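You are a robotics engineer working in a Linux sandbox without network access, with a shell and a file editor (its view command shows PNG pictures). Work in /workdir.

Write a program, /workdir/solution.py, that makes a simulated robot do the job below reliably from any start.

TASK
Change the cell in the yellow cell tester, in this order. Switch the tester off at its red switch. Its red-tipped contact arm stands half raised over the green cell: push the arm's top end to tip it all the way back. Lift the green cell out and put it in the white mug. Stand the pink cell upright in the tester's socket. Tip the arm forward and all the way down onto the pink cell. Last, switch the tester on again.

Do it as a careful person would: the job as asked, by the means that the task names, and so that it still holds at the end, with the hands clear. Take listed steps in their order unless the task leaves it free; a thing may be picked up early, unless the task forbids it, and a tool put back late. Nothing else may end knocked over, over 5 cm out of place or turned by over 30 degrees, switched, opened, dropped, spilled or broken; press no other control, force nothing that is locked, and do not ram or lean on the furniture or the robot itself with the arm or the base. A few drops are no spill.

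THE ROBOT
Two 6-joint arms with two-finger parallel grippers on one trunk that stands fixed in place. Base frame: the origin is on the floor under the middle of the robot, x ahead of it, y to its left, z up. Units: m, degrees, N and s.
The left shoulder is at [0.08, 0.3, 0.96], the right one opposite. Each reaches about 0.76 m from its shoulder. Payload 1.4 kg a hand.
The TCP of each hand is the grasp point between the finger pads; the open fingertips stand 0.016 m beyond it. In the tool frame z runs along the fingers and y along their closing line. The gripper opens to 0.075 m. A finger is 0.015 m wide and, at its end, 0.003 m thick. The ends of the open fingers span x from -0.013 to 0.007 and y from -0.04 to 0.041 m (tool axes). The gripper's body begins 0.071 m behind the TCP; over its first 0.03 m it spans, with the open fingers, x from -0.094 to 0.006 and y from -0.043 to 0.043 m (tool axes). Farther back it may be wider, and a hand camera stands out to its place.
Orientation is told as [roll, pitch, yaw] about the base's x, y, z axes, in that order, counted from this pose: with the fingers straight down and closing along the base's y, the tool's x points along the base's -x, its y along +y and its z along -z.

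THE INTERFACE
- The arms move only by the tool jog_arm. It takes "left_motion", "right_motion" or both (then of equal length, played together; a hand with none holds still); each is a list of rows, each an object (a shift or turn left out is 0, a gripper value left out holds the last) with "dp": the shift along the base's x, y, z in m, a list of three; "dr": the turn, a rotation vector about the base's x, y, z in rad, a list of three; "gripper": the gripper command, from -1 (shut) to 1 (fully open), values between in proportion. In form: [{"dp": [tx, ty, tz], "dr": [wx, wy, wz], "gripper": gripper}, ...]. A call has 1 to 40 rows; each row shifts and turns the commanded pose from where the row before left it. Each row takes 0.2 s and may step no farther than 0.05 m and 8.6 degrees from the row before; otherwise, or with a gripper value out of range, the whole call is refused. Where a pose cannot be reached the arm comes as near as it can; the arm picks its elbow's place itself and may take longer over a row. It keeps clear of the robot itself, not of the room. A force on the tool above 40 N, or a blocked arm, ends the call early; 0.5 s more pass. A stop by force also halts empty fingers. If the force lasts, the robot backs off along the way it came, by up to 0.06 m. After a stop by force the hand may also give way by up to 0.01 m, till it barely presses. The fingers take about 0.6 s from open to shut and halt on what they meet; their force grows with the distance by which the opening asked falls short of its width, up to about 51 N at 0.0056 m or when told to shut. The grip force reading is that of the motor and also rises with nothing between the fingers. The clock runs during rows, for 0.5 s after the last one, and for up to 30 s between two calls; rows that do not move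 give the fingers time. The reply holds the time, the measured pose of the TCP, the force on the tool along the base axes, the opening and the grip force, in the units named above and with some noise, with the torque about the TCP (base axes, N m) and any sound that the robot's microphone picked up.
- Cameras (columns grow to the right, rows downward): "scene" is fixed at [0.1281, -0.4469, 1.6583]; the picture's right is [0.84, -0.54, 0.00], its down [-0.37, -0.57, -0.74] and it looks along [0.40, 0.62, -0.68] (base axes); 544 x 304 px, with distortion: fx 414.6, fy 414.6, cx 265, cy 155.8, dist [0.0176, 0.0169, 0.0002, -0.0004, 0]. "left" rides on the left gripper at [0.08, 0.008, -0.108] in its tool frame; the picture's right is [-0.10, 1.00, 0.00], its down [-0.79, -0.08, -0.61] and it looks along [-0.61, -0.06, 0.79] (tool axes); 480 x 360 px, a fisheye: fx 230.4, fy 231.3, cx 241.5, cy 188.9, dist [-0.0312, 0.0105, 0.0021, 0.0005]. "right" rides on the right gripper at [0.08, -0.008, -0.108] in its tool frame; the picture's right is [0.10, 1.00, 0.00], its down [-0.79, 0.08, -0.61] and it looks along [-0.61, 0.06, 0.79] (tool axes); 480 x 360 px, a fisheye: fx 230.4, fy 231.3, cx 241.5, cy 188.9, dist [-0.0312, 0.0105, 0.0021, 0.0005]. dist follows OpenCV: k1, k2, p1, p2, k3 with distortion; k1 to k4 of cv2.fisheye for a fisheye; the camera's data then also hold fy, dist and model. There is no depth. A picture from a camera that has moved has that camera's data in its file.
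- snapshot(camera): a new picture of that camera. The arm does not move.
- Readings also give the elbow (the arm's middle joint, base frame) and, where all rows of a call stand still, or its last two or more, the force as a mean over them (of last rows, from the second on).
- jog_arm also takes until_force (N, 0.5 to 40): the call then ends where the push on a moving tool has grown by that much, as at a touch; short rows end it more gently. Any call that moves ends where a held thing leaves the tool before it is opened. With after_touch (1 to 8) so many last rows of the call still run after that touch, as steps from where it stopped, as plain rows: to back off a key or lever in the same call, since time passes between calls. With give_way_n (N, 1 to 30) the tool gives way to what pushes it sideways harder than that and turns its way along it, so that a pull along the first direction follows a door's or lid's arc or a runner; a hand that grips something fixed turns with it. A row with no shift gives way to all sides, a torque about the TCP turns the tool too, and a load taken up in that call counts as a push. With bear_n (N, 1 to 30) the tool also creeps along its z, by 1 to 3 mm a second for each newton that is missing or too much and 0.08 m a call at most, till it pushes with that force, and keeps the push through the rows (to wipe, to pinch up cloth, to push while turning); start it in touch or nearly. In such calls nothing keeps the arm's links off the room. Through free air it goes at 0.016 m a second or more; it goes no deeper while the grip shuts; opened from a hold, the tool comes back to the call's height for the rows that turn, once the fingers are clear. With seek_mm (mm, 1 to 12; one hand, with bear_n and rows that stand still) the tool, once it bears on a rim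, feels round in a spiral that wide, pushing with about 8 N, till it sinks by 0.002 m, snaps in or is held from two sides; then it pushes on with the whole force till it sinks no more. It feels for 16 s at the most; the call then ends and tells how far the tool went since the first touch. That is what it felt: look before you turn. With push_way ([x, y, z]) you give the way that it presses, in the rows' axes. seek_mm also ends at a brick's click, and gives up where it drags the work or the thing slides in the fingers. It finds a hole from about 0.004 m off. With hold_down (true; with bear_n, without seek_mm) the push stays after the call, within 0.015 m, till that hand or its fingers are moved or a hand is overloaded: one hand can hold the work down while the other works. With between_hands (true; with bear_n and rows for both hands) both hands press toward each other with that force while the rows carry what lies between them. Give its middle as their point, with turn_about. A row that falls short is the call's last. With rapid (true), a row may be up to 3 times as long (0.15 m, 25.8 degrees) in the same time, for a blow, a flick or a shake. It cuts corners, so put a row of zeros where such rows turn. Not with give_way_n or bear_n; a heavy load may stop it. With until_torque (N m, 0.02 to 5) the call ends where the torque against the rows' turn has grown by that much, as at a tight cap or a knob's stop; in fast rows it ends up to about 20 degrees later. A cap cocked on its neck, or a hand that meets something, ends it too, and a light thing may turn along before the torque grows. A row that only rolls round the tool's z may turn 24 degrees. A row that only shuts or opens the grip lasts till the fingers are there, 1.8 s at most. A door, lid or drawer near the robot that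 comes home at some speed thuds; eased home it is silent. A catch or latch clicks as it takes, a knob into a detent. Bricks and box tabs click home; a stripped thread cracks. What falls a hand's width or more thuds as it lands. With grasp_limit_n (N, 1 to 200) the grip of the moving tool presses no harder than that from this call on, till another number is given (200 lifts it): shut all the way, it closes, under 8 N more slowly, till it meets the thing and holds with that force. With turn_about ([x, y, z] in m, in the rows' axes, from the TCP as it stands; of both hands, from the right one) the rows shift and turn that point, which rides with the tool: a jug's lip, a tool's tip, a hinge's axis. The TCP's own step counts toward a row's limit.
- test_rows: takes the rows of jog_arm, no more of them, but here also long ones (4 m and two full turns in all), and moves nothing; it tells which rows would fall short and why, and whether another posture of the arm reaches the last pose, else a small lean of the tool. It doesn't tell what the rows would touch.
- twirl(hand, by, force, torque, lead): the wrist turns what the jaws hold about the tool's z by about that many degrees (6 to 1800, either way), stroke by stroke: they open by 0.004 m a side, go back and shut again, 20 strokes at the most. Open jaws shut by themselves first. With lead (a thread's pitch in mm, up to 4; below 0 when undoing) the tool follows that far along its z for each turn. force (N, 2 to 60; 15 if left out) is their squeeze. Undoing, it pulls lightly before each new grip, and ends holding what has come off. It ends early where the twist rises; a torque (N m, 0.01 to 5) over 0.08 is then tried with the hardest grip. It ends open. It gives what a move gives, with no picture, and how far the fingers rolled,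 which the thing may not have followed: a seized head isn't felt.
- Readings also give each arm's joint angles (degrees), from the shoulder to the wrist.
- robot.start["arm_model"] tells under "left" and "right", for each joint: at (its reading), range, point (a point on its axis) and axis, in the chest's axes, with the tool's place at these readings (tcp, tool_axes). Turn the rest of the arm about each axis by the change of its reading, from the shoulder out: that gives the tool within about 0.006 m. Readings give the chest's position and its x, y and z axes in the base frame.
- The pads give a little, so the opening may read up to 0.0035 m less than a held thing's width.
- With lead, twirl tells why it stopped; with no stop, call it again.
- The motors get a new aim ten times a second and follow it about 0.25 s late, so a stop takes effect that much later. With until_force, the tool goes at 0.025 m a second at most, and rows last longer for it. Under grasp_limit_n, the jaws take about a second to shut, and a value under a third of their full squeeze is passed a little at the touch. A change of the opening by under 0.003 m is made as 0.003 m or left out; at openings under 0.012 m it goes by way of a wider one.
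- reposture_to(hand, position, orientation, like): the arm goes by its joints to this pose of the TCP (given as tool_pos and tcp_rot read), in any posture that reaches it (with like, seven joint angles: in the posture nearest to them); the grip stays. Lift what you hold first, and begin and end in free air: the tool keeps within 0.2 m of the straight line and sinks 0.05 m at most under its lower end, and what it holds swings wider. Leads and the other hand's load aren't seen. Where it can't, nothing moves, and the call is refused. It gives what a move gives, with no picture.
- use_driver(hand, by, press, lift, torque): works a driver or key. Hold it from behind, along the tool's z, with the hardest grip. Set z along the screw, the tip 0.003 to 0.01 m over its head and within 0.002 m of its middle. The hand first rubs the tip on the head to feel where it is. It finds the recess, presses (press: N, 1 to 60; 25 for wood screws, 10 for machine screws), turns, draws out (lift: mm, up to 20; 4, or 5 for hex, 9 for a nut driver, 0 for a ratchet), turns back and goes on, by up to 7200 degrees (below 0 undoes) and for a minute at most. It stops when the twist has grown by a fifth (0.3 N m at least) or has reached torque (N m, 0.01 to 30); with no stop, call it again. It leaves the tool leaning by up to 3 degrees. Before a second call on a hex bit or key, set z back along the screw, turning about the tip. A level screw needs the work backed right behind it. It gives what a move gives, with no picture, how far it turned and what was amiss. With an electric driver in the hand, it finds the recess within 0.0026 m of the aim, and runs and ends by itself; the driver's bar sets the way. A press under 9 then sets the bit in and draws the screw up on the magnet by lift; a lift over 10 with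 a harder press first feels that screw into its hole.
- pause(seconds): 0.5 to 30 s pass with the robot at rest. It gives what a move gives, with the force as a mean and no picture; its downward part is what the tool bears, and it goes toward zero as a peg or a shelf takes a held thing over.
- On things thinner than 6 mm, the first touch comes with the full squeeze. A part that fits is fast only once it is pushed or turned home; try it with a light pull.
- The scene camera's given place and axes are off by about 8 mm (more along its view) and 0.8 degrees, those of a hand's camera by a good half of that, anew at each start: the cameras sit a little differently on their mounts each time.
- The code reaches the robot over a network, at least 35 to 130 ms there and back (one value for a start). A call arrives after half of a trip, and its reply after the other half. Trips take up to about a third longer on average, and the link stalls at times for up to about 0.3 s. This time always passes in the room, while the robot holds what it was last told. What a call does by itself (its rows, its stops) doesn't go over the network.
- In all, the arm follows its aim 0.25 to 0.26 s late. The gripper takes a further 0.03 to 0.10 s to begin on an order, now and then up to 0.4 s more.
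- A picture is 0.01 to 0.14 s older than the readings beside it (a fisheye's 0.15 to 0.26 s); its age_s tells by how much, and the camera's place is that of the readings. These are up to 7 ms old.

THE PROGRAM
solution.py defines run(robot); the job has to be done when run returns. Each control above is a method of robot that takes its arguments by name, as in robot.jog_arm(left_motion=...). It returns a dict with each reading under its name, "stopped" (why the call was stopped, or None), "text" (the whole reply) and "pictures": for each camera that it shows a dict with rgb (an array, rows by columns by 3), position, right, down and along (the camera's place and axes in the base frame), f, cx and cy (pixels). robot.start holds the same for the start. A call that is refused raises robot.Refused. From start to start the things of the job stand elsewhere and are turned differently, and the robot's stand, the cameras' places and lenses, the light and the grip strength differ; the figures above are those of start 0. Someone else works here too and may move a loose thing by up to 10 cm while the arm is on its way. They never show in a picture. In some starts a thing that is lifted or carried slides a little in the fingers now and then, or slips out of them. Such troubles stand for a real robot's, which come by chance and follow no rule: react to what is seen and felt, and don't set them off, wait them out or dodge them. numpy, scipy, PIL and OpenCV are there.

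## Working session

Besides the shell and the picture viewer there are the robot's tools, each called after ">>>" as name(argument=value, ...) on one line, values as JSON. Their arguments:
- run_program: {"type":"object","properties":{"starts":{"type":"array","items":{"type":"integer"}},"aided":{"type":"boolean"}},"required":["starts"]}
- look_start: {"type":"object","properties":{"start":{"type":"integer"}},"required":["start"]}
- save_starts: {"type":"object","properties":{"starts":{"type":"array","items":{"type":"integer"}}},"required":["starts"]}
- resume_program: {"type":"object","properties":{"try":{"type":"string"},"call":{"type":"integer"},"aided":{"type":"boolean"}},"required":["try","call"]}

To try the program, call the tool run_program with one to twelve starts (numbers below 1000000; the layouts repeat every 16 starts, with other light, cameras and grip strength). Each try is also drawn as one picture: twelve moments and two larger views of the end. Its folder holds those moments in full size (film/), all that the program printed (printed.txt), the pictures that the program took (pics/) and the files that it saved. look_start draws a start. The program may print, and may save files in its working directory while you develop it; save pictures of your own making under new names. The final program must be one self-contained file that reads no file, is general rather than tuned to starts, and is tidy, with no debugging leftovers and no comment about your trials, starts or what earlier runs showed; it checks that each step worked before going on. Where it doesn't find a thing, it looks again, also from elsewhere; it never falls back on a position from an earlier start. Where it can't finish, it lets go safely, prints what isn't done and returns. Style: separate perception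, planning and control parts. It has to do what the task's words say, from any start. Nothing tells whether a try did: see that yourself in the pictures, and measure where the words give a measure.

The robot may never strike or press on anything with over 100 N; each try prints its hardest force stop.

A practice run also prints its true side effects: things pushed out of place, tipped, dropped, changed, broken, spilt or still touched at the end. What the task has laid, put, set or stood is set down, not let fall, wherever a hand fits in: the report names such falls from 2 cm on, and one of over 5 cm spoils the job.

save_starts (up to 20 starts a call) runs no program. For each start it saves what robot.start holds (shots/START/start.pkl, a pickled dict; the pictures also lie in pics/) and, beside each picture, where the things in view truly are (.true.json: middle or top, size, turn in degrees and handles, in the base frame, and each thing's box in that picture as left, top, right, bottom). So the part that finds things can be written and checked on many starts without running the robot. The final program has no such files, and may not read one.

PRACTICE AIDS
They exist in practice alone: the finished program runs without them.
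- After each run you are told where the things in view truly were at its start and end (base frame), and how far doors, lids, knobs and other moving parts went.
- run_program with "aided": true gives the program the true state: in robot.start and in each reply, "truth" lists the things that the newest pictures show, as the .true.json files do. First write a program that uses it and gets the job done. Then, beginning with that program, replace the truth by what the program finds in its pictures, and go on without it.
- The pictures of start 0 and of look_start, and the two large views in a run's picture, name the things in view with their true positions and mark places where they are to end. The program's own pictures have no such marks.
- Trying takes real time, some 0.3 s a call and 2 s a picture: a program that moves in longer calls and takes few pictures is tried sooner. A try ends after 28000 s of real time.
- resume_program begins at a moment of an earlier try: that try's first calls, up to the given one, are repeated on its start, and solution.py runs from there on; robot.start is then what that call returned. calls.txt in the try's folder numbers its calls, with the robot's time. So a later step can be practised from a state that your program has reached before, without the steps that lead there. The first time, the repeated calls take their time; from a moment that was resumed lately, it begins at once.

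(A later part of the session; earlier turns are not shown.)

```bash
cd /workdir && cat src/b_perception.py
```

```text
# ---------------------------------------------------------------------------------- perception

GAMMA = 1.8  # outlines are located in roughly linear light, where blur does not shift them
ANY_EDGE = np.zeros(3)
EDGE_TINT = {  # RGB weights under which a thing is brighter than what surrounds it
    "yellow": np.array([0.5, 0.5, -1]), "black": -np.ones(3) / 3, "white": X,
    "red": X - Y, "pink": X - Y, "green": Y - X, "blue": 0.3 * Z - Y}
HUES = {  # hue, its tolerance, least saturation
    "yellow": (44, 14, 0.58), "red": (4, 14, 0.55), "pink": (337, 18, 0.3),
    "green": (150, 24, 0.45), "blue": (228, 16, 0.62), "cyan": (180, 25, 0.15)}

Part = namedtuple("Part", "points tint convex", defaults=(None, True))
Part.__doc__ = "A solid in a picture. Without a tint it only hides what lies behind it."
Fit = namedtuple("Fit", "values agreeing share")


def worth(fit):
    return fit.agreeing * fit.share ** 2


class View:
    """A picture of a hand's fisheye camera, and the place that it is believed to be taken from."""

    def __init__(self, picture):
        rgb = picture["rgb"].astype(np.float32)
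        self.light = 255 * (rgb / 255) ** GAMMA
        self.focal = np.array([picture["f"], picture["fy"]])
        self.centre = np.array([picture["cx"], picture["cy"]])
        self.lens = np.r_[picture["dist"][::-1], 1]
        self.pose = frame(picture["position"],
                          squared_up(np.c_[picture["right"], picture["down"], picture["along"]]))
        height, width = rgb.shape[:2]
        rows, columns = np.mgrid[:height, :width]
        self.hidden = np.ones((height, width), np.uint8)
        off_axis = np.hypot(columns - self.centre[0], rows - self.centre[1]) / self.focal[0]
        self.hidden[3:-3, 3:-3] = off_axis[3:-3, 3:-3] > 1.0
        gripper_grey = rgb[-50:-10, width // 2 - 50:width // 2 + 50].mean((0, 1)) + 2
        balanced = rgb * (gripper_grey.mean() / gripper_grey) / 255
        self.hsv = cv2.cvtColor(cv2.GaussianBlur(balanced, (0, 0), 0.7), cv2.COLOR_RGB2HSV)

    def local(self, points):
        return (points - self.pose[:3, 3]) @ self.pose[:3, :3]

    def project(self, points):
        p = self.local(points)
        radius = np.hypot(p[..., 0], p[..., 1]) + 1e-12
        angle = np.arctan2(radius, p[..., 2])
        scale = angle * np.polyval(self.lens, angle ** 2) / radius
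        return p[..., :2] * scale[..., None] * self.focal + self.centre

    def ray(self, pixels):
        flat = (np.asarray(pixels, float) - self.centre) / self.focal
        angle = bent = np.linalg.norm(flat, axis=-1, keepdims=True)
        for _ in range(5):
            angle = bent / np.polyval(self.lens, angle ** 2)
        return np.concatenate([unit(flat) * np.sin(angle), np.cos(angle)], -1) @ self.pose[:3, :3].T

    def likeness(self, colour):
        """How much each pixel looks like a colour, from 0 to 1."""
        hue, saturation, value = np.moveaxis(self.hsv, -1, 0)
        if colour == "white":
            return np.clip((0.32 - saturation) / 0.08, 0, 1) * np.clip((value - 0.25) / 0.08, 0, 1)
        middle, tolerance, least = HUES[colour]
        off = np.abs((hue - middle + 180) % 360 - 180)
        return (np.clip((tolerance - off) / 6 + 0.5, 0, 1) * np.clip((value - 0.08) / 0.06, 0, 1)
                * np.clip((saturation - least) / 0.12 + 0.5, 0, 1))

    def outline(self, part):
        """The corners of a part's outline (as indices), and the pixels along each of its sides."""
        p = self.local(part.points)
        axis = unit(p.mean(0))
        across = unit(np.cross(axis, [0.01, 1, 0.02]))
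        flat = np.c_[p @ across, p @ np.cross(axis, across)] / np.maximum(p @ axis, 1e-3)[:, None]
        flat = flat.astype(np.float32)
        if part.convex:
            corners = cv2.convexHull(flat, returnPoints=False).ravel()
        else:
            corners = np.arange(len(p))[::1 if cv2.contourArea(flat, True) > 0 else -1]
        start, end = part.points[corners], part.points[np.roll(corners, -1)]
        along = np.linspace(0, 1, 9)[:, None]
        return corners, self.project(start[:, None] + along * (end - start)[:, None])

    def cover(self, part, mask, margin=2):
        """Paint a part into a mask."""
        if (self.local(part.points)[:, 2] > 0).any():
            polygon = np.round(self.outline(part)[1].reshape(-1, 2)).astype(np.int32)
            cv2.fillPoly(mask, [polygon], 1)
            if margin:
                cv2.polylines(mask, [polygon], True, 1, 2 * margin)
        return mask

    def behind(self, parts):
        """The same view, in which these parts hide what they cover."""
        view = copy.copy(self)
        view.hidden = self.hidden.copy()
        for part in parts:
            view.cover(part, view.hidden)
        return view


def look_up(image, pixels):
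    index = np.clip(np.round(pixels).astype(int), 0, np.array(image.shape[1::-1]) - 1)
    return image[index[..., 1], index[..., 0]]


class Edges:
    """Points on the visible outlines of parts (listed front to back), each matched with an edge."""

    def __init__(self, view, parts, reach, spacing=3.5):
        self.view = view
        hidden, samples, first = view.hidden.copy(), [np.zeros((0, 6))], 0
        for part in parts:
            if part.tint is not None:
                samples.append(self._sample(part, hidden, spacing) + [first, first, 0, 0, 0, 0])
            view.cover(part, hidden)
            first += len(part.points)
        samples = np.vstack(samples)
        self.start, self.end = samples[:, :2].T.astype(int)
        self.along, tints = samples[:, 2:3], samples[:, 3:]
        pixels = self._pixels(parts)
        tangent = unit(self._pixels(parts, 0.01) - pixels)
        self.normal = np.c_[tangent[:, 1], -tangent[:, 0]]
        offset, self.weight = self._search(pixels, tangent, tints, reach)
        self.found = pixels + offset[:, None] * self.normal
        points = np.vstack([part.points for part in parts])[self.start]
        self.leeway = np.maximum(1, 0.0005 * view.focal[0] / np.linalg.norm(view.local(points), axis=1))

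    def _sample(self, part, hidden, spacing):
        corners, sides = self.view.outline(part)
        steps = np.diff(sides, axis=1)
        length = np.r_[0, np.cumsum(np.linalg.norm(steps, axis=2))]
        place = np.interp(np.arange(spacing / 2, length[-1], spacing), length,
                          np.arange(len(length)) / steps.shape[1])
        side = np.minimum(place.astype(int), len(corners) - 1)
        start, end, along = corners[side], np.roll(corners, -1)[side], (place - side)[:, None]
        pixels = self.view.project(part.points[start] * (1 - along) + part.points[end] * along)
        keep = look_up(hidden, pixels) == 0
        sharp = (unit(steps[:, 0]) * np.roll(unit(steps[:, -1]), 1, 0)).sum(1) < 0.8
        if part.convex and sharp.any():
            keep &= np.linalg.norm(pixels[:, None] - sides[sharp, 0], axis=2).min(1) > 2
        return np.c_[start, end, along, np.tile(part.tint, (len(side), 1))][keep]

    def _pixels(self, parts, ahead=0.0):
        points, along = np.vstack([part.points for part in parts]), self.along + ahead
        return self.view.project(points[self.start] * (1 - along) + points[self.end] * along)

    def _search(self, pixels, tangent, tints, reach):
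        if not len(pixels):
            return np.zeros(0), np.zeros(0)
        offsets = np.arange(-reach - 1.5, reach + 1.6, 0.5)
        line = pixels[:, None] + offsets[:, None] * self.normal[:, None]
        profile = np.mean([cv2.remap(self.view.light, (line + s * tangent[:, None]).astype("f4"),
                                     None, cv2.INTER_LINEAR) for s in (-1.3, 0, 1.3)], axis=0)
        drop = (profile[:, :-4] + profile[:, 1:-3] - profile[:, 3:-1] - profile[:, 4:]) / 3
        drop = np.where(tints.any(1)[:, None], np.einsum("nsc,nc->ns", drop, tints),
                        np.linalg.norm(drop, axis=2) / np.sqrt(3))
        before, here, after, offsets = drop[:, :-2], drop[:, 1:-1], drop[:, 2:], offsets[3:-3]
        merit = (here >= before) * (here > after) * here * np.exp(-0.8 * (offsets / reach) ** 2)
        best = np.arange(len(pixels)), merit.argmax(1)
        bend = np.minimum(before[best] - 2 * here[best] + after[best], -1e-6)
        grain = 0.25 * np.sqrt(profile.mean((1, 2)) + 4)
        weight = np.clip(here[best] / grain - 1, 0, 2) / 2 * (merit[best] > 0)
        offset = offsets[best[1]] + 0.25 * (before[best] - after[best]) / bend
        return np.where(weight > 0, offset, 0), weight

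    def misfit(self, parts):
        return ((self._pixels(parts) - self.found) * self.normal).sum(1)


def fit_outlines(views, shape, spread, reaches=(6, 4, 3, 2, 2), start=None):
    """The values (about 0, within spread) for which shape(values) best matches the views' edges."""
    stiffness = np.asarray(spread, float) ** -2
    values = np.zeros(len(spread)) if start is None else np.array(start, float)
    for reach in reaches:
        edges = [Edges(view, shape(values), reach) for view in views]
        weight = np.concatenate([e.weight for e in edges])
        misfit, *probed = [np.concatenate([e.misfit(parts) for e in edges]) for parts in
                           map(shape, np.vstack([values, values + 1e-5 * np.eye(len(values))]))]
        slope = (np.array(probed) - misfit) / 1e-5
        step = np.zeros(len(values))
        for scale in (reach / 2, reach / 3, reach / 4, reach / 4):
            pull = slope * weight / (1 + ((misfit + step @ slope) / scale) ** 2) ** 2
            step = -np.linalg.solve(pull @ slope.T + np.diag(stiffness),
                                    pull @ misfit + stiffness * values)
        values = values + step
    leeway = np.concatenate([e.leeway for e in edges])
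    agreeing = int(((weight > 0) & (np.abs(misfit + step @ slope) < leeway)).sum())
    return Fit(values, agreeing, agreeing / max(len(weight), 1))


def moved(parts, pose):
    return [part._replace(points=carry(pose, part.points)) for part in parts]


def hand_parts(tool, opening):
    """The solids of a hand, for hiding what lies behind them."""
    fingers = [Part(f, None, False) for f in both_fingers(FINGER_OUTLINE, opening)]
    return moved(fingers + [Part(PALM)], tool)


def tester_parts(bench, contact):
    yellow, black = EDGE_TINT["yellow"], EDGE_TINT["black"]
    seated = [Part(drum(CELL_RADIUS, (SOCKET_TOP, SOCKET_FLOOR + CELL_LENGTH)), EDGE_TINT[colour])
              for colour, foot in bench.cells.items() if is_seated(foot)]
    return [Part(LEVER.at(bench.lever)), Part(LABEL, -yellow), Part(DISPLAY, -yellow),
            Part(WEDGE, yellow), Part(CONTACT.at(contact), EDGE_TINT["red"]), *seated,
            Part(COLLAR, black), Part(POST, black), Part(CASE, yellow)]


def is_seated(foot):
    return np.abs(foot[:3, 3] - SOCKET_FLOOR * Z).max() < 0.004 and foot[2, 2] > 0.98


def fit_mount(views, told):
    """The camera's true place on its hand, from the outlines of the open fingers."""
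    fingers = [Part(f, ANY_EDGE, False) for f in both_fingers(FINGER_OUTLINE, WIDE_OPEN)]
    for view in views:
        view.pose = told
        view.cover(Part(PALM), view.hidden, margin=24)

    def shape(twist):
        return moved(fingers, told @ inverse(nudged(told, twist)))

    starts = box((-0.005, 0, 0.005), (-0.005, 0, 0.005), [0])
    fits = [fit_outlines(views, shape, [0.003] * 3 + [0.004] * 3, start=np.r_[s, 0, 0, 0])
            for s in starts]
    best = max(fits, key=lambda fit: fit.agreeing)
    return nudged(told, best.values), best.share > 0.6


def fit_hand(view, tool, bench, spread=(0.004, 0.02), reaches=(7, 5, 3, 2, 2)):
    """The true pose of a hand that is believed to be at tool, from its view of the tester."""
    def shape(values):
        return moved(tester_parts(bench, bench.contact + values[6]),
                     tool @ inverse(nudged(tool, values[:6])))

    fit = fit_outlines([view], shape, np.r_[np.repeat(spread, 3), 2.0], reaches)
    return fit._replace(values=nudged(tool, fit.values[:6]))


def track_tester(view, tool, bench):
    """As fit_hand, but with ever wider tries till one fits well. None if none does."""
    best, believed = fit_hand(view, tool, bench), view.pose
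    for x, y in itertools.product((0, 0.009, -0.009, 0.018, -0.018), (0, 0.009, -0.009)):
        if best.share > 0.8:
            break
        guess = tool @ frame((x, y, 0))
        view.pose = guess @ inverse(tool) @ believed
        best = max(best, fit_hand(view, guess, bench, (0.008, 0.025), (14, 10, 7, 5, 3, 2, 2)), key=worth)
    view.pose = believed
    return best if best.share > 0.65 and worth(best) > 30 else None


def search_tester(view, tool, bench):
    """As fit_hand, but wherever the tester stands in the view. None if it is not there."""
    yellow = ((view.likeness("yellow") > 0.5) & (view.hidden == 0)).astype(np.uint8)
    yellow = cv2.morphologyEx(yellow, cv2.MORPH_CLOSE, np.ones((5, 5), np.uint8))
    contours = cv2.findContours(yellow, cv2.RETR_EXTERNAL, cv2.CHAIN_APPROX_SIMPLE)[0]
    believed, mount, best = view.pose, inverse(tool) @ view.pose, Fit(None, 0, 0)
    middle = np.vstack([WEDGE, CASE]).mean(0)
    for contour in sorted(contours, key=cv2.contourArea, reverse=True)[:3]:
        blob = cv2.fillConvexPoly(np.zeros_like(yellow), cv2.convexHull(contour), 1) > view.hidden
        if blob.sum() < 400:
            break
        for heading in (0, -8, 8, -18, 18, -30, 30):
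            view.pose = frame(rotation=turn(Z * np.radians(heading))) @ believed
            sight = view.ray(np.argwhere(blob).mean(0)[::-1])
            view.pose[:3, 3] = middle - 0.3 * sight
            for _ in range(4):
                model = view.cover(Part(np.vstack([WEDGE, CASE])), np.zeros_like(yellow), 0)
                seen = np.argwhere(model > view.hidden)
                if len(seen):
                    line = middle - view.pose[:3, 3]
                    swing = turn_onto(view.ray(seen.mean(0)[::-1]), sight)
                    view.pose[:3, 3] = middle - swing @ line * np.sqrt(len(seen) / blob.sum())
            fit = fit_hand(view, view.pose @ inverse(mount), bench, (0.03, 0.08),
                           (10, 8, 6, 5, 4, 3, 2, 2))
            best = max(best, fit, key=worth)
            if best.share > 0.8:
                break
        if best.share > 0.8:
            break
    view.pose = believed
    return best if best.agreeing >= 60 and best.share >= 0.55 else None


def colour_share(view, likeness, points):
    """The mean likeness at the visible ones of each row of points, and the share that is visible."""
    pixels = view.project(points)
    visible = look_up(view.hidden, pixels) == 0
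    return ((look_up(likeness, pixels) * visible).sum(-1) / np.maximum(visible.sum(-1), 1),
            visible.mean(-1))


def search_upright(view, colour, radius, height, spots, in_sight):
    """Of the spots, the one where an upright cylinder stands out most by its colour, and how much."""
    likeness = view.likeness(colour)
    side = unit(np.cross(spots - view.pose[:3, 3], Z))[:, None]
    ahead = np.cross(Z, side)
    gap = 0.004 + 0.1 * radius

    def score(pattern):
        points = spots[:, None] + pattern[:, :1] * side + pattern[:, 1:2] * ahead + pattern[:, 2:] * Z
        return colour_share(view, likeness, points)

    levels = np.linspace(0.05, 0.9, 6) * height
    inside, visible = score(np.vstack([box(np.array([-0.6, 0, 0.6]) * radius, [0], levels),
                                       [(0, -radius, 0.08 * height)]]))
    outside, _ = score(np.vstack([box((-radius - gap, radius + gap), [0], levels),
                                  box((-radius / 2, 0, radius / 2), [radius], [height + gap]),
                                  box((-radius / 2, 0, radius / 2), [-radius], [-gap])]))
    merit = (inside - outside) * np.minimum(visible / in_sight, 1)
    return spots[merit.argmax()], merit.max()


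def fit_solid(views, colour, placed, spread, hiding=(), start=None, reaches=(7, 5, 3)):
    """Fit the solid placed(values): first to the edges of its colour, then closely to any edge."""
    rough = fit_outlines(views, lambda v: [*hiding, Part(placed(v), EDGE_TINT[colour])], spread,
                         reaches, start)
    return fit_outlines(views, lambda v: [*hiding, Part(placed(v), ANY_EDGE)], spread, (2, 2),
                        rough.values)


def find_upright(view, colour, near=None):
    """The fit of where the mug (white) or a cell stands on the bench, or None."""
    solid, pitch = (MUG, 0.008) if colour == "white" else (CELL_WRAP, 0.004)

    def fit_at(spot):
        in_front = np.linalg.norm(view.pose[:2, 3]) < np.linalg.norm(view.pose[:2, 3] - spot[:2])
        fit = fit_solid([view], colour, lambda shift: solid + spot + shift, (0.008, 0.008, 0.002),
                        [Part(np.vstack([WEDGE, CASE]))] * int(in_front))
        return fit._replace(values=spot + fit.values)

    if near is None:
        spots = box(np.arange(-0.25, 0.15, pitch), np.arange(-0.4, 0.5, pitch), [0])
    else:
        spots = near * [1, 1, 0] + box(*[np.arange(-0.024, 0.025, pitch / 2)] * 2, [0])
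    spot, merit = search_upright(view, colour, solid[:, 0].max(), solid[:, 2].max(), spots,
                                 0.7 if near is None else 0.3)
    if merit < (0.5 if near is None else 0.25):
        return None
    fit = max(map(fit_at, [spot] if near is None else [spot, near * [1, 1, 0]]), key=worth)
    return fit if fit.share > 0.65 and fit.agreeing > 12 else None


def fit_held(views, colour, tool, load):
    """The pose in the tool frame of a cell's foot, which was at load but may have slid; or None."""
    def foot(values):
        return frame(values[:3], turn(np.r_[values[3:], 0])) @ load

    best = Fit(None, 0, 0)
    for slide, swing in itertools.product((0, 0.008, -0.008, 0.016, -0.016), (0, 0.25, -0.25)):
        start = np.r_[-slide * load[:3, 2], 0, swing]
        fit = fit_solid(views, colour, lambda v: carry(tool @ foot(v), CELL_WRAP),
                        (0.006, 0.0015, 0.006, 0.03, 0.15), start=start)
        best = max(best, fit, key=worth)
        if best.share > 0.88:
            break
    return foot(best.values) if best.share > 0.7 and best.agreeing > 20 else None


def socket_holds(view, colour):
    """How surely a cell of that colour stands in the socket, from 0 to 1; None if it is hidden."""
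    points = box((-0.003, 0.003), (-0.003, 0.003), np.linspace(0.085, 0.105, 5))
    share, visible = colour_share(view, view.likeness(colour), points)
    return share if visible > 0.4 else None


def find_angle(views, part, angles):
    """The angle at which a red hinged part stands, or None."""
    radii = np.linspace(0.3, 0.95, 9) * part.shape[:, 0].min()
    points = np.array([carry(part.pose(a), box(radii, (-0.003, 0.003), [0])) for a in angles])
    shares, visible = np.array([colour_share(v, v.likeness("red"), points) for v in views]).swapaxes(0, 1)
    merit = (shares * visible).sum(0) / np.maximum(visible.sum(0), 0.6)
    if merit.max() < 0.55:
        return None
    rough = np.median(angles[merit > merit.max() - 0.03])
    fit = fit_outlines(views, lambda v: [Part(part.at(rough + v[0]), EDGE_TINT["red"])], [6.0],
                       (4, 3, 2, 2))
    return rough + fit.values[0] if fit.agreeing > 8 else None


def display_is_lit(view):
    """Whether the tester's display shows figures; None if it is hidden."""
    points = carry(PANEL, MM * box(np.linspace(26, 40, 12), np.linspace(-50, 4, 40), [0.5]))
    bright = (view.likeness("cyan") * (view.hsv[..., 2] > 0.4)).astype(np.float32)
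    share, visible = colour_share(view, bright, points)
    return share > 0.08 if visible > 0.6 else None
```

```bash
cd /workdir && cat src/c_planning.py src/d_control.py
```

```text
# ------------------------------------------------------------------------------------ planning

ELBOW, STRETCHED = 2, np.radians(27)
LEVERAGE = np.array([0.55, 0.55, 0.4, 0.25, 0.25, 0.25])  # metres of travel for a radian of a joint
ROOMY = 0.018


class Linkage:
    """An arm's joints. Its true tool pose in the work frame is base @ reading @ wrist."""

    def __init__(self, start, side):
        model = start["arm_model"][side]
        chest = frame(start["chest position"], np.transpose(start["chest axes"]))
        self.used = np.linalg.norm(model["axis"], axis=1) > 0.5
        self.rest = np.radians(model["at"])[self.used]
        self.low, self.high = np.radians(model["range"])[self.used].T
        self.points = carry(chest, model["point"])[self.used]
        self.axes = unit(np.array(model["axis"])[self.used] @ chest[:3, :3].T)
        self.rest_tool = chest @ frame(model["tcp"], squared_up(np.transpose(model["tool_axes"])))
        self.base, self.wrist = np.eye(4), np.eye(4)

    def forward(self, joints, point=np.zeros(3)):
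        """The tool's pose, and how a point of the tool shifts and turns with each joint."""
        pose, points, axes = self.base, [], []
        for on_axis, axis, angle in zip(self.points, self.axes, joints - self.rest):
            points.append(carry(pose, on_axis))
            axes.append(pose[:3, :3] @ axis)
            rotation = turn(axis * angle)
            pose = pose @ frame(on_axis - rotation @ on_axis, rotation)
        tool = pose @ self.rest_tool @ self.wrist
        return tool, np.c_[np.cross(axes, carry(tool, point) - points), axes].T

    def tool(self, joints):
        return self.forward(joints)[0]

    def reading(self, joints):
        return inverse(self.base) @ self.tool(joints) @ inverse(self.wrist)

    def solve(self, goal, joints):
        """The joints that give a tool pose, starting from the given ones; None if out of reach."""
        weight = np.repeat([1, 0.2], 3)
        for _ in range(30):
            tool, jacobian = self.forward(joints)
            gap, jacobian = pose_gap(goal, tool) * weight, jacobian * weight[:, None]
            if np.linalg.norm(gap) < 2e-5:
                return joints
            step = np.linalg.solve(jacobian.T @ jacobian + 2e-5 * np.eye(6), jacobian.T @ gap)
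            joints = np.clip(joints + step / max(1, np.abs(step).max() / 0.35), self.low, self.high)
        return None

    def slack(self, goal):
        """How many degrees the joints stay from their ends at a pose; below 0 if out of reach."""
        joints = self.solve(goal, self.rest)
        if joints is None:
            return -1.0
        return np.degrees(min(*(joints - self.low), *(self.high - joints), joints[ELBOW] - STRETCHED))

    def calibrate(self, joints, tool):
        """Take note that these joints truly give this tool pose."""
        believed = self.tool(joints)
        self.base = shifted(self.base, tool[:3, 3] - believed[:3, 3])
        self.wrist = frame(rotation=squared_up(self.wrist[:3, :3] @ believed[:3, :3].T @ tool[:3, :3]))

    def heading_to(self, point):
        x, y, _ = point - carry(self.base, self.points[0])
        return np.degrees(np.arctan2(y, x))


def spaced(low, high, pitch):
    return np.linspace(low, high, int((high - low) / pitch) + 2)


def finger_cloud(opening):
    z, far, thick = FINGER_SECTIONS.T
    finger = np.vstack([
        box(spaced(np.interp(level, z, far), FINGER_NEAR, 0.004 + 0.12 * (z[-1] - level)),
            (0, np.interp(level, z, thick)), [level])
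        for level in z[-1] - np.linspace(0, 1, 19) ** 1.4 * np.ptp(z)])
    return np.vstack(both_fingers(finger, opening))


def hand_cloud(opening, mount, load=None):
    """Points all over a hand and the cell that it holds, in the tool frame."""
    (x0, y0, z0), (x1, y1, z1) = PALM.min(0), PALM.max(0)
    camera = mount[:3, 3] - 0.009 * mount[:3, 2]
    solids = [finger_cloud(opening), box(spaced(x0, x1, 0.015), spaced(y0, y1, 0.015), (z0, z1)),
              drum(MOTOR_RADIUS, np.linspace(*MOTOR_SPAN, 6), 12) + MOTOR_AXIS,
              camera + CAMERA_RADIUS * unit(box(*[(-1, 0, 1)] * 3)),
              np.linspace(camera, [x1, 0, camera[2] - 0.012], 8)]
    if load is not None:
        solids.append(carry(load, drum(CELL_RADIUS, np.linspace(0, CELL_LENGTH, 8), 10)))
    return np.vstack(solids)


def faces(solid, swell=0.0):
    return np.unique(ConvexHull(solid).equations.round(5), axis=0) - [0, 0, 0, swell]


def distance(points, planes):
    """How far points are at least from a convex solid; below 0 inside it."""
    return (points @ planes[:, :3].T + planes[:, 3]).max(-1)


class Obstacles:
    """The bench and what stands on it, but for the things that the hand is meant to touch."""

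    def __init__(self, bench, hands, but=()):
        solids = {"wedge": WEDGE, "case": CASE, "nut": SWITCH_NUT, "collar": COLLAR, "post": POST,
                  "lever": LEVER.at(bench.lever), "contact": CONTACT.at(bench.contact),
                  **{colour: carry(foot, CELL) for colour, foot in bench.cells.items()}}
        if bench.mug is not None:
            solids["mug"] = MUG + bench.mug
        self.solids = [faces(solid) for name, solid in solids.items() if name not in but]
        self.solids += [faces(hand, 0.025) for hand in hands] + [np.array([[0, 0, 1.0, 0]])]

    def room(self, tool, cloud):
        points = carry(tool, cloud)
        return min(distance(points, planes).min() for planes in self.solids)


def plan_route(linkage, start, goal, cloud, obstacles):
    """Joint positions that lead round the obstacles from the joints start to the joints goal."""
    ends = [linkage.tool(joints) for joints in (start, goal)]
    end_room = [obstacles.room(tool, cloud) for tool in ends]

    def tightness(path):
        worst = 0.0
        for a, b in zip([start, *path], path):
            for joints in np.linspace(a, b, int(np.linalg.norm((b - a) * LEVERAGE) / 0.015) + 2):
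                tool = linkage.tool(joints)
                wanted = min(ROOMY, *(room + 0.25 * np.linalg.norm(tool[:3, 3] - end[:3, 3]) - MM
                                      for room, end in zip(end_room, ends)))
                worst = max(worst, wanted - obstacles.room(tool, cloud))
        return worst

    def detours():
        yield [goal]
        for size, (up, back) in itertools.product((0.04, 0.08, 0.13), ((1, 0), (0.7, 0.7), (0.2, 1))):
            leave, arrive = (linkage.solve(shifted(tool, size * (up * Z - back * X)), joints)
                             for tool, joints in zip(ends, (start, goal)))
            for vias in ([leave], [arrive], [leave, arrive]):
                if all(via is not None for via in vias):
                    yield vias + [goal]

    best, least = None, ROOMY / 2
    for path in detours():
        tight = tightness(path)
        if tight < least:
            best, least = path, tight
        if tight <= 0:
            break
    if best is None:
        raise Setback("there is no free way for the hand")
    return best


def rate(linkage, poses, cloud, obstacles, roomy=ROOMY):
    """How well a hand can take up poses: at best 2, and None if it cannot."""
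    room = min(obstacles.room(tool, cloud) for tool in poses)
    slack = min(linkage.slack(tool) for tool in poses) if room > 0.002 else -1
    return min(room / roomy, 1) + min(slack / 12, 1) if slack > 1 else None


def best_of(options, rating):
    """Of (cost, option) pairs, the option whose rating exceeds its cost by most."""
    best, merit = None, -np.inf
    for cost, option in sorted(options, key=lambda pair: pair[0]):
        if 2 - cost <= merit:
            break
        value = rating(option)
        if value is not None and value - cost > merit:
            best, merit = option, value - cost
    if best is None:
        raise Setback("no hand can get there")
    return best


def stances(heading, pitch, swing=30, cost=0.0, roll=0):
    """Tool axes round a preferred heading and pitch, each with a cost."""
    return [(cost + abs(h) / 80 + abs(p - pitch) / 50, aim(heading + h, p, roll))
            for h in range(-swing, swing + 1, 10) for p in range(20, 91, 5)]


def lookout(target, rotation, mount, reach):
    """The tool pose whose camera has a target in the clear, below the fingers."""
    sight = unit(Z - 0.27 * X)
    return frame(target - rotation @ (mount[:3, 3] + reach * sight), rotation)


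def touching(part, angle, radius, rotation, way):
    """The pose in which shut fingertips that come along way just meet a hinged part."""
    tool = frame(part.point(angle, radius) - rotation @ FINGERTIP, rotation)
    backs = np.arange(0.04, 0, -0.0005)
    points = carry(tool, finger_cloud(0)) - backs[:, None, None] * way
    meets = distance(points, faces(part.at(angle))).min(1) < 0
    return shifted(tool, -backs[meets.argmax() if meets.any() else -1] * way)


def stroke(part, start, end, radius, rotation, straight=False):
    """The poses in which shut fingertips run up to a hinged part and push it from start to end."""
    angles = np.linspace(start, end, int(abs(end - start) / 15) + 2)
    ways = [np.sign(end - start) * part.rise(angles.mean() if straight else a) for a in angles]
    poses = [touching(part, a, radius, rotation, way) for a, way in zip(angles, ways)]
    return [shifted(poses[0], -0.009 * ways[0]), *poses], ways[-1]


def lowest_in_mug(mug, rotation, cloud, margin=0.0025):
    """The lowest pose, straight down from above, for a hand that brings a cell into the mug."""
    points, ahead = cloud @ rotation.T, unit(rotation[:3, 2] * [1, 1, 0])
    offsets = np.arange(-0.01, 0.025, 0.001)[:, None] * ahead
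    radius = np.linalg.norm((points + offsets[:, None])[..., :2], axis=2)
    over_rim = np.abs(radius - MUG_RADIUS + MUG_WALL / 2) < MUG_WALL / 2 + margin
    bottom = np.where(over_rim, MUG_HEIGHT + margin / 2, MUG_FLOOR)
    heights = (bottom - points[:, 2]).max(1)
    middle = int(np.median(np.flatnonzero(heights < heights.min() + 0.0005)))
    return frame(mug * [1, 1, 0] + offsets[middle] + heights[middle] * Z, rotation)

# ------------------------------------------------------------------------------------- control

FAST, SLOW, CREEP = 0.2, 0.08, 0.035  # m/s
FRICTION = np.radians([0.25, 0.8, 0.5, 0.45, 0.4, 0.4])  # how far a joint trails its aim, at first
SLIP = np.radians([0.4, 0.15, 0.15, 0.15, 0.15, 0.15])  # how unsure a small step of a joint is
REVERSAL = np.radians(0.08)
STILL = {"dp": [0, 0, 0]}


def within(across, height, angle):
    """A tolerance for a pose, from millimetres and degrees."""
    return np.r_[MM * np.array([across, across, height]), np.radians([angle] * 3)]


class Arm:
    """Drives one soft arm: each joint is led by as much as it has been found to trail."""

    def __init__(self, robot, side):
        self.robot, self.side = robot, side
        self.linkage = Linkage(robot.start, side)
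        self.mount = None
        self.holds, self.load = None, None  # a held cell's colour, and its foot in the tool frame
        self.lead = np.array([-FRICTION, FRICTION])
        self.read(robot.start)
        self.aim, self.command = self.joints, self.linkage.reading(self.joints)

    @property
    def tool(self):
        return self.linkage.tool(self.joints)

    def cloud(self, opening=None):
        return hand_cloud(self.opening if opening is None else opening, self.mount, self.load)

    def read(self, reply):
        def value(name):
            return np.array(reply[f"{self.side}_{name}"])

        rotation = Rotation.from_euler("xyz", value("tcp_rot"), degrees=True).as_matrix()
        tool = self.linkage.base @ frame(value("tool_pos"), rotation @ FINGERS_DOWN) @ self.linkage.wrist
        rough = np.radians(value("joint angles"))[self.linkage.used]
        fine = self.linkage.solve(tool, rough)
        self.joints = rough if fine is None else fine
        self.opening = float(value("opening"))
        self.force = self.linkage.base[:3, :3] @ value("wrist_force")

    def jog(self, rows, **options):
        for first in range(0, len(rows), 40):
            reply = self.robot.jog_arm(**{f"{self.side}_motion": rows[first:first + 40]}, **options)
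            self.read(reply)
            if reply["stopped"] or any("out of reach" in key for key in reply):
                self.aim, self.command = self.joints, self.linkage.reading(self.joints)
                raise Setback(f"the {self.side} arm was stopped ({reply['stopped'] or 'out of reach'})")

    def send(self, aims):
        rows = []
        for self.aim in aims:
            pose = self.linkage.reading(self.aim)
            gap, self.command = pose_gap(pose, self.command), pose
            count = int(max(np.linalg.norm(gap[:3]) / 0.045, np.linalg.norm(gap[3:]) / 0.14)) + 1
            rows += [{"dp": (gap[:3] / count).tolist(), "dr": (gap[3:] / count).tolist()}] * count
        self.jog(rows + [STILL])

    def grip(self, opening, force=25):
        if abs(opening - self.opening) > 0.0015:
            self.jog([{"gripper": 2 * opening / WIDE_OPEN - 1}] + [STILL] * (1 if force > 8 else 6),
                     grasp_limit_n=force)

    def follow(self, path, speed, free=True):
        """Go through joint positions. Where the way is free, learn from where the joints end."""
        path = np.array([self.joints, *path])
        length = np.r_[0, np.cumsum(np.linalg.norm(np.diff(path, axis=0) * LEVERAGE, axis=1))]
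        time = np.linspace(0, 1, int(1.5 * length[-1] / (0.2 * speed)) + 2)
        places = length[-1] * time ** 2 * (3 - 2 * time)
        steps = np.array([np.interp(places, length, joint) for joint in path.T]).T
        way, aims = np.zeros(6), []
        for before, after in zip(steps, steps[1:]):
            way = np.clip(way + (after - before) / REVERSAL, -1, 1)
            aims.append(after + ((1 - way) * self.lead[0] + (1 + way) * self.lead[1]) / 2)
        self.send(aims)
        if free:
            short = np.clip(path[-1] - self.joints, -0.02, 0.02)
            self.lead += 0.6 * short * np.clip([0.6 - 0.4 * way, 0.6 + 0.4 * way], 0, 1)

    def joints_for(self, goal, near=None):
        joints = self.linkage.solve(goal, self.joints if near is None else near)
        if joints is None:
            raise Setback(f"a pose is out of the {self.side} arm's reach")
        return joints

    def slide(self, poses, speed=SLOW, free=True):
        """Move the tool through poses along straight lines."""
        path, start = [self.joints], self.tool
        for goal in poses:
            gap = pose_gap(goal, start)
            for part in np.linspace(0, 1, int(np.linalg.norm(gap[:3]) / 0.012) + 2)[1:, None] * gap:
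                pose = frame(start[:3, 3] + part[:3], turn(part[3:]) @ start[:3, :3])
                path.append(self.joints_for(pose, path[-1]))
            start = goal
        self.follow(path[1:], speed, free)

    def settle(self, goal, tolerance, point=np.zeros(3)):
        """Bring a point of the tool within tolerance, each time by the joints that promise most."""
        for _ in range(7):
            tool, jacobian = self.linkage.forward(self.joints, point)
            gap = pose_gap(goal @ frame(point), tool @ frame(point)) / tolerance
            if np.abs(gap).max() < 1:
                return
            options = []
            for chosen in list(itertools.product((0, 1), repeat=6))[1:]:
                effect = jacobian / tolerance[:, None] * chosen
                step = np.linalg.solve(effect.T @ effect + 100 * np.eye(6), effect.T @ gap)
                options.append((np.sum((gap - effect @ step) ** 2) + np.sum((effect * SLIP) ** 2), step))
            self.follow([self.joints + min(options, key=lambda option: option[0])[1]], CREEP)

    def press(self, goal, way, most):
        """Push on along way till the tool is at the goal, stalls there or bears most newtons more."""
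        target, force, before = self.joints_for(goal), self.force, np.inf
        for _ in range(8):
            gap = pose_gap(goal, self.tool)[:3]
            short = gap @ way
            if short < 0.0015 or before - 0.0003 < short < 0.004 or (force - self.force) @ way > most:
                return
            before = short
            self.send([self.aim + (target - self.joints) * min(0.8, 0.005 / np.linalg.norm(gap))])

    def rise(self):
        """Get out from among things, upward as far as the arm reaches."""
        for shift in (0.07 * Z, 0.04 * Z - 0.02 * X, -0.03 * X):
            if self.linkage.slack(shifted(self.tool, shift)) > 0:
                return self.slide([shifted(self.tool, shift)], free=False)
```

```bash
cd /workdir && cat src/e_rig.py src/f_task.py
```

```text
# ---------------------------------------------------------------------- eyes and arms together

TESTER_MIDDLE = np.array([-0.03, 0, 0.07])
RAISING = [((0.39, 0.3, 0.98), 0, 5), ((0.42, 0.3, 1.06), 0, 30)]  # left hand, base frame
LOOKOUTS = [((0.44, 0.25, 1.08), -20, 38), ((0.44, 0.3, 1.1), 10, 40), ((0.44, 0.18, 1.12), -40, 45),
            ((0.5, 0.25, 1.15), -10, 55)]


class Rig:
    """Both arms, and what their cameras have found on the bench."""

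    def __init__(self, robot):
        self.robot = robot
        self.arms = [Arm(robot, "left"), Arm(robot, "right")]
        self.bench = Bench(cells={"green": frame(SOCKET_FLOOR * Z)})
        self.home = {}
        self.settled = set()  # the things that have been put where they belong

    def other(self, arm):
        return self.arms[arm is self.arms[0]]

    def snapshot(self, arm):
        return View(self.robot.snapshot(camera=arm.side)["pictures"][arm.side])

    def masked(self, arm, view):
        """The view as from where the arm is believed to be, with its hand masked."""
        view.pose = arm.tool @ arm.mount
        return view.behind(hand_parts(arm.tool, arm.opening))

    def set_up(self):
        """Raise the hands, and find their cameras' true places and the tester."""
        readings, tools = zip(*[self.find_tester(arm) for arm in self.arms])
        read, true = (a[:3, 3] - b[:3, 3] for a, b in (readings, tools))
        heading = turn_onto(read * [1, 1, 0], true * [1, 1, 0])
        for arm, tool in zip(self.arms, tools):
            arm.linkage.base = frame(rotation=heading)
            arm.linkage.calibrate(arm.joints, tool)
            self.home[arm] = arm.joints

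    def find_tester(self, arm):
        """Look round till the tester is seen; gives the tool pose there as read and as it truly is."""
        mirror = 1 if arm.side == "left" else -1
        poses = [frame(np.multiply(place, (1, mirror, 1)), aim(mirror * heading, pitch))
                 for place, heading, pitch in RAISING + LOOKOUTS]
        views = [View(self.robot.start["pictures"][arm.side])]
        told = inverse(arm.tool) @ views[0].pose
        path = [arm.joints_for(pose) for pose in poses[:len(RAISING)]]
        for pose in poses[len(RAISING):]:
            arm.follow([*path, arm.joints_for(pose)], FAST)
            path = []
            views.append(self.snapshot(arm))
            arm.mount, mounted = fit_mount(views, told)
            fit = mounted and search_tester(self.masked(arm, views[-1]), arm.tool, self.bench)
            if fit:
                return arm.tool, fit.values
        raise Setback(f"the {arm.side} camera does not find the tester")

    def look(self, arm):
        """Take a picture. Where it shows the tester, the arm's calibration is corrected by it."""
        other = self.other(arm)
        view = self.masked(arm, self.snapshot(arm)).behind(hand_parts(other.tool, other.opening))
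        held = [Part(carry(a.tool @ a.load, CELL)) for a in self.arms if a.load is not None]
        fit = fit_hand(view.behind(held), arm.tool, self.bench)
        if fit.share < 0.8:
            wider = fit_hand(view.behind(held), arm.tool, self.bench, (0.008, 0.03), (14, 10, 7, 5, 3, 2, 2))
            fit = max(fit, wider, key=lambda f: f.agreeing)
        if fit.share > 0.6 and fit.agreeing * fit.share ** 2 > 30:
            arm.linkage.calibrate(arm.joints, fit.values)
            view.pose = arm.tool @ arm.mount
        return view

    def note(self, colour, spot):
        if colour == "white":
            self.bench.mug = spot
        else:
            self.bench.cells[colour] = frame(spot)

    def survey(self):
        """Find the mug and the standing cells from both hands' homes."""
        views = []
        for arm in self.arms:
            self.park(arm)
            views.append(self.look(arm))
        for colour in ("white", "pink", "blue"):
            if colour in self.settled or any(arm.holds == colour for arm in self.arms):
                continue
            fits = [fit for fit in (find_upright(view, colour) for view in views) if fit]
            if fits:
                self.note(colour, max(fits, key=lambda fit: fit.agreeing * fit.share ** 2).values)
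        self.measure("contact", views)

    def measure(self, name, views):
        """The angle of the tester's lever or contact arm, or None if the views do not show it."""
        part, low, high = HINGES[name]
        angle = find_angle(views, part, np.arange(low - 2, high + 3, 2.0))
        if angle is not None:
            setattr(self.bench, name, float(np.clip(angle, low, high)))
        return angle

    def obstacles(self, arm=None, but=()):
        """What is in a hand's way; with no arm given, the other hand is left out."""
        hands = [] if arm is None else [carry(self.other(arm).tool, self.other(arm).cloud())]
        return Obstacles(self.bench, hands, but)

    def travel(self, arm, goal, speed=FAST):
        arm.follow(plan_route(arm.linkage, arm.joints, arm.joints_for(goal), arm.cloud(),
                              self.obstacles(arm)), speed)

    def park(self, arm):
        if not self.is_home(arm):
            self.travel(arm, arm.linkage.tool(self.home[arm]))

    def is_home(self, arm):
        return np.abs(arm.joints - self.home[arm]).max() < 0.05

    def regroup(self):
        """Take both hands out of the work and look at the bench afresh."""
        for arm in self.arms:
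            if not self.is_home(arm):
                if arm.holds is None and 0.004 < arm.opening < 0.03:
                    arm.grip(arm.opening + 0.006)
                arm.rise()
        self.survey()

    def align(self, arm, goal_in, tolerance, point=np.zeros(3)):
        """Look and correct in turns, till a view shows the hand at the goal that it gives."""
        for _ in range(4):
            goal = goal_in(self.look(arm))
            gap = pose_gap(goal @ frame(point), arm.tool @ frame(point))
            if np.abs(gap / tolerance).max() < 1:
                break
            arm.settle(goal, 0.7 * tolerance, point)
        return goal

    def watch(self, arm, target, reach, heading=None, pitch=45):
        """Go where the camera has a target in the clear, and look."""
        heading = arm.linkage.heading_to(target) if heading is None else heading
        obstacles, cloud = self.obstacles(arm), arm.cloud()
        options = [(cost + extra * 4, lookout(target, rotation, arm.mount, reach + extra))
                   for cost, rotation in stances(heading, pitch) for extra in (0, 0.04, 0.08)]
        self.travel(arm, best_of(options, lambda tool: rate(arm.linkage, [tool], cloud, obstacles, 0.03)))
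        return self.look(arm)

    def choose(self, target, pitch, opening, poses_for, but=(), straight=0.0, swing=30, arms=None, roll=0):
        """The arm and the tool axes that suit a move best; the other arm is sent home.

        straight tells how far the heading should be the tester's own rather than the arm's."""
        obstacles = self.obstacles(but=but)
        clouds = {arm: arm.cloud(opening) for arm in self.arms}
        options = [(cost, (arm, rotation)) for arm in arms or self.arms for cost, rotation in
                   stances(arm.linkage.heading_to(target) * (1 - straight), pitch, swing,
                           abs(arm.linkage.heading_to(target)) / 150, roll)]
        arm, rotation = best_of(options, lambda option: rate(
            option[0].linkage, poses_for(*option), clouds[option[0]], obstacles))
        self.park(self.other(arm))
        return arm, rotation

# ------------------------------------------------------------------------------------ the job

STANDOFF = 0.045
GRASP_OPENING, GRASP_DEPTH = 0.046, {"green": 0.009, "pink": 0.013}
TRIES = 4


def push(rig, name, end, radius, pitch, force, roll=0):
    """Push the lever or the contact arm to an angle with the shut fingertips; gives the arm."""
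    part = HINGES[name][0]

    def plan(rotation):
        return stroke(part, getattr(rig.bench, name), end, radius, rotation, straight=name == "lever")

    def poses_for(_, rotation):
        poses = plan(rotation)[0]
        return [withdrawn(poses[0], STANDOFF), poses[0], poses[-1]]

    arm, rotation = rig.choose(part.pivot, pitch, 0, poses_for, [name], straight=0.5, swing=10, roll=roll)
    arm.grip(0)
    rig.travel(arm, poses_for(arm, rotation)[0])
    view = rig.look(arm)
    if name == "contact":
        rig.measure(name, [view])
    (ready, *poses), way = plan(rotation)
    arm.slide([ready])
    rig.align(arm, lambda _: ready, within(2.5, 2.5, 4))
    arm.slide(poses, CREEP, free=False)
    arm.press(shifted(poses[-1], way * MM), way, force)
    setattr(rig.bench, name, end)
    off = shifted(arm.tool, -0.006 * way)
    arm.slide([off, withdrawn(off, STANDOFF)])
    return arm


def views_of(rig, arm, target):
    """Ever more views of a part of the tester, starting with the hands where they are."""
    other = rig.other(arm)
    views = [rig.look(arm), rig.look(other)]
    yield views
    rig.park(arm)
    views = [rig.watch(other, target, 0.26, other.linkage.heading_to(target) * 1.5)]
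    yield views
    rig.park(other)
    yield views + [rig.watch(arm, target, 0.26, arm.linkage.heading_to(target) * 1.5)]


def check_contact(rig, arm, low, high):
    for views in views_of(rig, arm, CONTACT.pivot):
        angle = rig.measure("contact", views)
        if angle is not None and low <= angle <= high:
            return
    raise Setback("the contact arm has not gone far enough")


def set_switch(rig, on):
    rig.bench.lever = LEVER_OFF if on else LEVER_ON
    if on:
        arm = push(rig, "lever", LEVER_ON, 0.018, 55, 8, roll=-90)
    else:
        arm = push(rig, "lever", LEVER_OFF, 0.018, 45, 8)
    for views in views_of(rig, arm, LEVER.pivot):
        rig.measure("lever", views)
        if {display_is_lit(view) for view in views} - {None} == {on}:
            return
    raise Setback("the display does not show the switch's new state")


def tip_contact_back(rig):
    check_contact(rig, push(rig, "contact", CONTACT_BACK, 0.056, 75, 3), CONTACT_BACK - 3, 180)


def grasp_pose(rig, colour, rotation):
    return frame(carry(rig.bench.cells[colour], (CELL_LENGTH - GRASP_DEPTH[colour]) * Z), rotation)


def check_hold(arm):
    if not 1.4 * CELL_RADIUS < arm.opening < 2.3 * CELL_RADIUS:
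        arm.holds = arm.load = None
        raise Setback("the cell is not in the hand")


def take_cell(rig, arm, colour, rotation, lift):
    """Grasp a standing cell by its top and lift it."""
    def grasp_in(view):
        if not is_seated(rig.bench.cells[colour]):
            fit = find_upright(view, colour, rig.bench.cells[colour][:3, 3] * [1, 1, 0])
            if fit is None:
                raise Setback(f"the {colour} cell is not where it was")
            rig.note(colour, fit.values)
        return grasp_pose(rig, colour, rotation)

    arm.grip(GRASP_OPENING)
    rig.travel(arm, withdrawn(grasp_pose(rig, colour, rotation), STANDOFF))
    arm.slide([grasp_in(rig.look(arm))])
    rig.align(arm, grasp_in, within(1.5, 2, 2))
    arm.grip(0)
    check_hold(arm)
    arm.holds, arm.load = colour, inverse(arm.tool) @ rig.bench.cells.pop(colour)
    arm.slide([shifted(arm.tool, lift * Z)], CREEP)
    check_hold(arm)


def measure_load(arm, views):
    """See how the cell sits in the hand."""
    check_hold(arm)
    foot = fit_cell(views, arm.holds, arm.tool @ arm.load)
    if foot is None:
        raise Setback(f"the {arm.holds} cell is not seen in the hand")
    arm.load = inverse(arm.tool) @ foot


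def release(arm, opening):
    arm.grip(opening)
    arm.holds = arm.load = None


def lift_green(rig):
    def poses_for(_, rotation):
        grasp = grasp_pose(rig, "green", rotation)
        return [withdrawn(grasp, STANDOFF), grasp, shifted(grasp, 0.045 * Z)]

    arm = min(rig.arms, key=lambda a: abs(a.linkage.heading_to(rig.bench.mug)))
    _, rotation = rig.choose(np.zeros(3), 50, GRASP_OPENING, poses_for, ["green"], arms=[arm])
    take_cell(rig, arm, "green", rotation, 0.045)
    return arm


def put_in_mug(rig, arm):
    measure_load(arm, [rig.look(arm)])
    opening = 2 * CELL_RADIUS + 0.0035
    cloud = arm.cloud(opening)

    def lowest(rotation):
        return lowest_in_mug(rig.bench.mug, rotation, arm.cloud(opening))

    def above(rotation, gap):
        rotation = rotation @ turn(-Y * np.radians(10))
        cell = carry(arm.load, CELL) @ rotation.T
        return frame(rig.bench.mug * [1, 1, 0] - cell.mean(0) * [1, 1, 0]
                     + Z * (MUG_HEIGHT + gap - cell[:, 2].min()), rotation)

    def above_in(view):
        measure_load(arm, [view])
        fit = find_upright(view.behind([Part(carry(arm.tool @ arm.load, CELL))]), "white",
                           rig.bench.mug * [1, 1, 0])
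        if fit is None:
            raise Setback("the mug is not where it was")
        rig.note("white", fit.values)
        return above(rotation, 0.012)

    obstacles = rig.obstacles(arm, but=["mug"])
    options = [(cost + 80 * carry(lowest_in_mug(rig.bench.mug, r, cloud) @ arm.load, CELL)[:, 2].min(), r)
               for cost, r in stances(arm.linkage.heading_to(rig.bench.mug), 40, 20)]
    rotation = best_of(options, lambda r: rate(arm.linkage, [lowest(r), above(r, 0.025)], cloud,
                                               obstacles, 0.006))
    rig.travel(arm, shifted(above(rotation, 0.025), -0.03 * X))
    arm.slide([above_in(rig.look(arm))])
    rig.align(arm, above_in, within(3, 6, 3))
    goal = lowest(rotation)
    arm.slide([shifted(goal, 0.015 * Z)])
    arm.settle(shifted(goal, 0.015 * Z), within(1.2, 5, 2))
    arm.slide([goal], CREEP, free=False)
    arm.press(goal, -Z, 2)
    check_hold(arm)
    release(arm, opening)
    rig.settled.add("green")
    arm.slide([shifted(arm.tool, 0.02 * Z), shifted(frame(goal[:3, 3], rotation @ turn(-Y * 0.17)), 0.06 * Z)])


def holder(rig, colour):
    return next((arm for arm in rig.arms if arm.holds == colour), None)


def move_green(rig):
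    put_in_mug(rig, holder(rig, "green") or lift_green(rig))


def over_socket(load, rotation, height):
    """The tool pose, about as rotation, that holds a cell upright with its foot at a height."""
    rotation = turn_onto(rotation @ load[:3, 2], Z) @ rotation
    return frame(height * Z - rotation @ load[:3, 3], rotation)


def lift_pink(rig):
    def poses_for(arm, rotation):
        grasp = grasp_pose(rig, "pink", rotation)
        seated = frame(Z * (SOCKET_FLOOR + CELL_LENGTH - GRASP_DEPTH["pink"]),
                       headed(rotation, arm.linkage.heading_to(np.zeros(3))))
        return [withdrawn(grasp, STANDOFF), grasp, seated, shifted(seated, 0.05 * Z)]

    spot = rig.bench.cells["pink"][:3, 3]
    arm, rotation = rig.choose(spot, 55, GRASP_OPENING, poses_for, ["pink", "collar"], swing=60)
    take_cell(rig, arm, "pink", rotation, 0.03)
    return arm


def seat_pink(rig, arm):
    other, rotation = rig.other(arm), headed(arm.tool[:3, :3], arm.linkage.heading_to(np.zeros(3)))

    def hover_in(view):
        measure_load(arm, [view, rig.look(other)])
        return over_socket(arm.load, rotation, SOCKET_TOP + 0.005)

    rig.travel(arm, over_socket(arm.load, rotation, SOCKET_TOP + 0.025))
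    rig.watch(other, SOCKET_TOP * Z, 0.28, other.linkage.heading_to(np.zeros(3)) * 1.5)
    arm.slide([hover_in(rig.look(arm))], CREEP)
    rig.align(arm, hover_in, within(0.8, 3, 2), arm.load[:3, 3])
    seated = over_socket(arm.load, rotation, SOCKET_FLOOR - 0.001)
    arm.slide([seated], CREEP, free=False)
    arm.press(seated, -Z, 3)
    rig.look(arm)
    check_hold(arm)
    if (arm.tool @ arm.load)[2, 3] > SOCKET_FLOOR + 0.008:
        raise Setback("the pink cell has not gone into the socket")
    release(arm, GRASP_OPENING)
    rig.bench.cells["pink"] = frame(SOCKET_FLOOR * Z)
    rig.settled.add("pink")
    arm.slide([withdrawn(arm.tool, STANDOFF)])
    if (socket_holds(rig.look(arm), "pink") or 0) < 0.5:
        raise Setback("the pink cell is not seen in the socket")


def move_pink(rig):
    seat_pink(rig, holder(rig, "pink") or lift_pink(rig))


def draw_contact_forward(rig):
    """Pinch the contact arm lightly near its end and lead it forward along its arc."""
    def arc(rotation):
        return [frame(CONTACT.point(angle, 0.056) - 0.005 * rotation[:, 2], rotation)
                for angle in np.linspace(rig.bench.contact, 35, 8)]

    def poses_for(_, rotation):
        poses = arc(rotation)
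        return [withdrawn(poses[0], STANDOFF), poses[0], poses[-1]]

    arm, rotation = rig.choose(CONTACT.pivot, 70, 0.036, poses_for, ["contact"], straight=1, swing=0)
    poses = arc(rotation)
    arm.grip(0.036)
    rig.travel(arm, withdrawn(poses[0], STANDOFF))
    rig.look(arm)
    arm.slide(poses[:1])
    rig.align(arm, lambda _: poses[0], within(2, 3, 3))
    arm.grip(0, force=5)
    arm.slide(poses[1:], CREEP, free=False)
    arm.slide([arm.tool], free=False)
    arm.grip(0.036)
    reach = carry(arm.tool, 0.005 * Z) - CONTACT.pivot
    rig.bench.contact = np.degrees(np.arctan2(reach[2], -reach[0]))
    arm.slide([withdrawn(arm.tool, STANDOFF)])
    check_contact(rig, arm, -90, 62)


def lower_contact(rig):
    if rig.bench.contact > 62:
        draw_contact_forward(rig)
    check_contact(rig, push(rig, "contact", CONTACT_DOWN, 0.05, 65, 4), -90, CONTACT_DOWN + 2.5)


STEPS = [("switch the tester off", lambda rig: set_switch(rig, False)),
         ("tip the contact arm back", tip_contact_back),
         ("put the green cell in the mug", move_green),
         ("stand the pink cell in the socket", move_pink),
         ("lower the contact arm onto the pink cell", lower_contact),
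         ("switch the tester on", lambda rig: set_switch(rig, True))]


def attempt(rig, step):
    for _ in range(TRIES - 1):
        try:
            return step(rig)
        except Setback:
            rig.regroup()
    return step(rig)


def run(robot):
    rig = Rig(robot)
    rig.set_up()
    rig.survey()
    for name, step in STEPS:
        attempt(rig, step)
    for arm in rig.arms:
        rig.park(arm)
```

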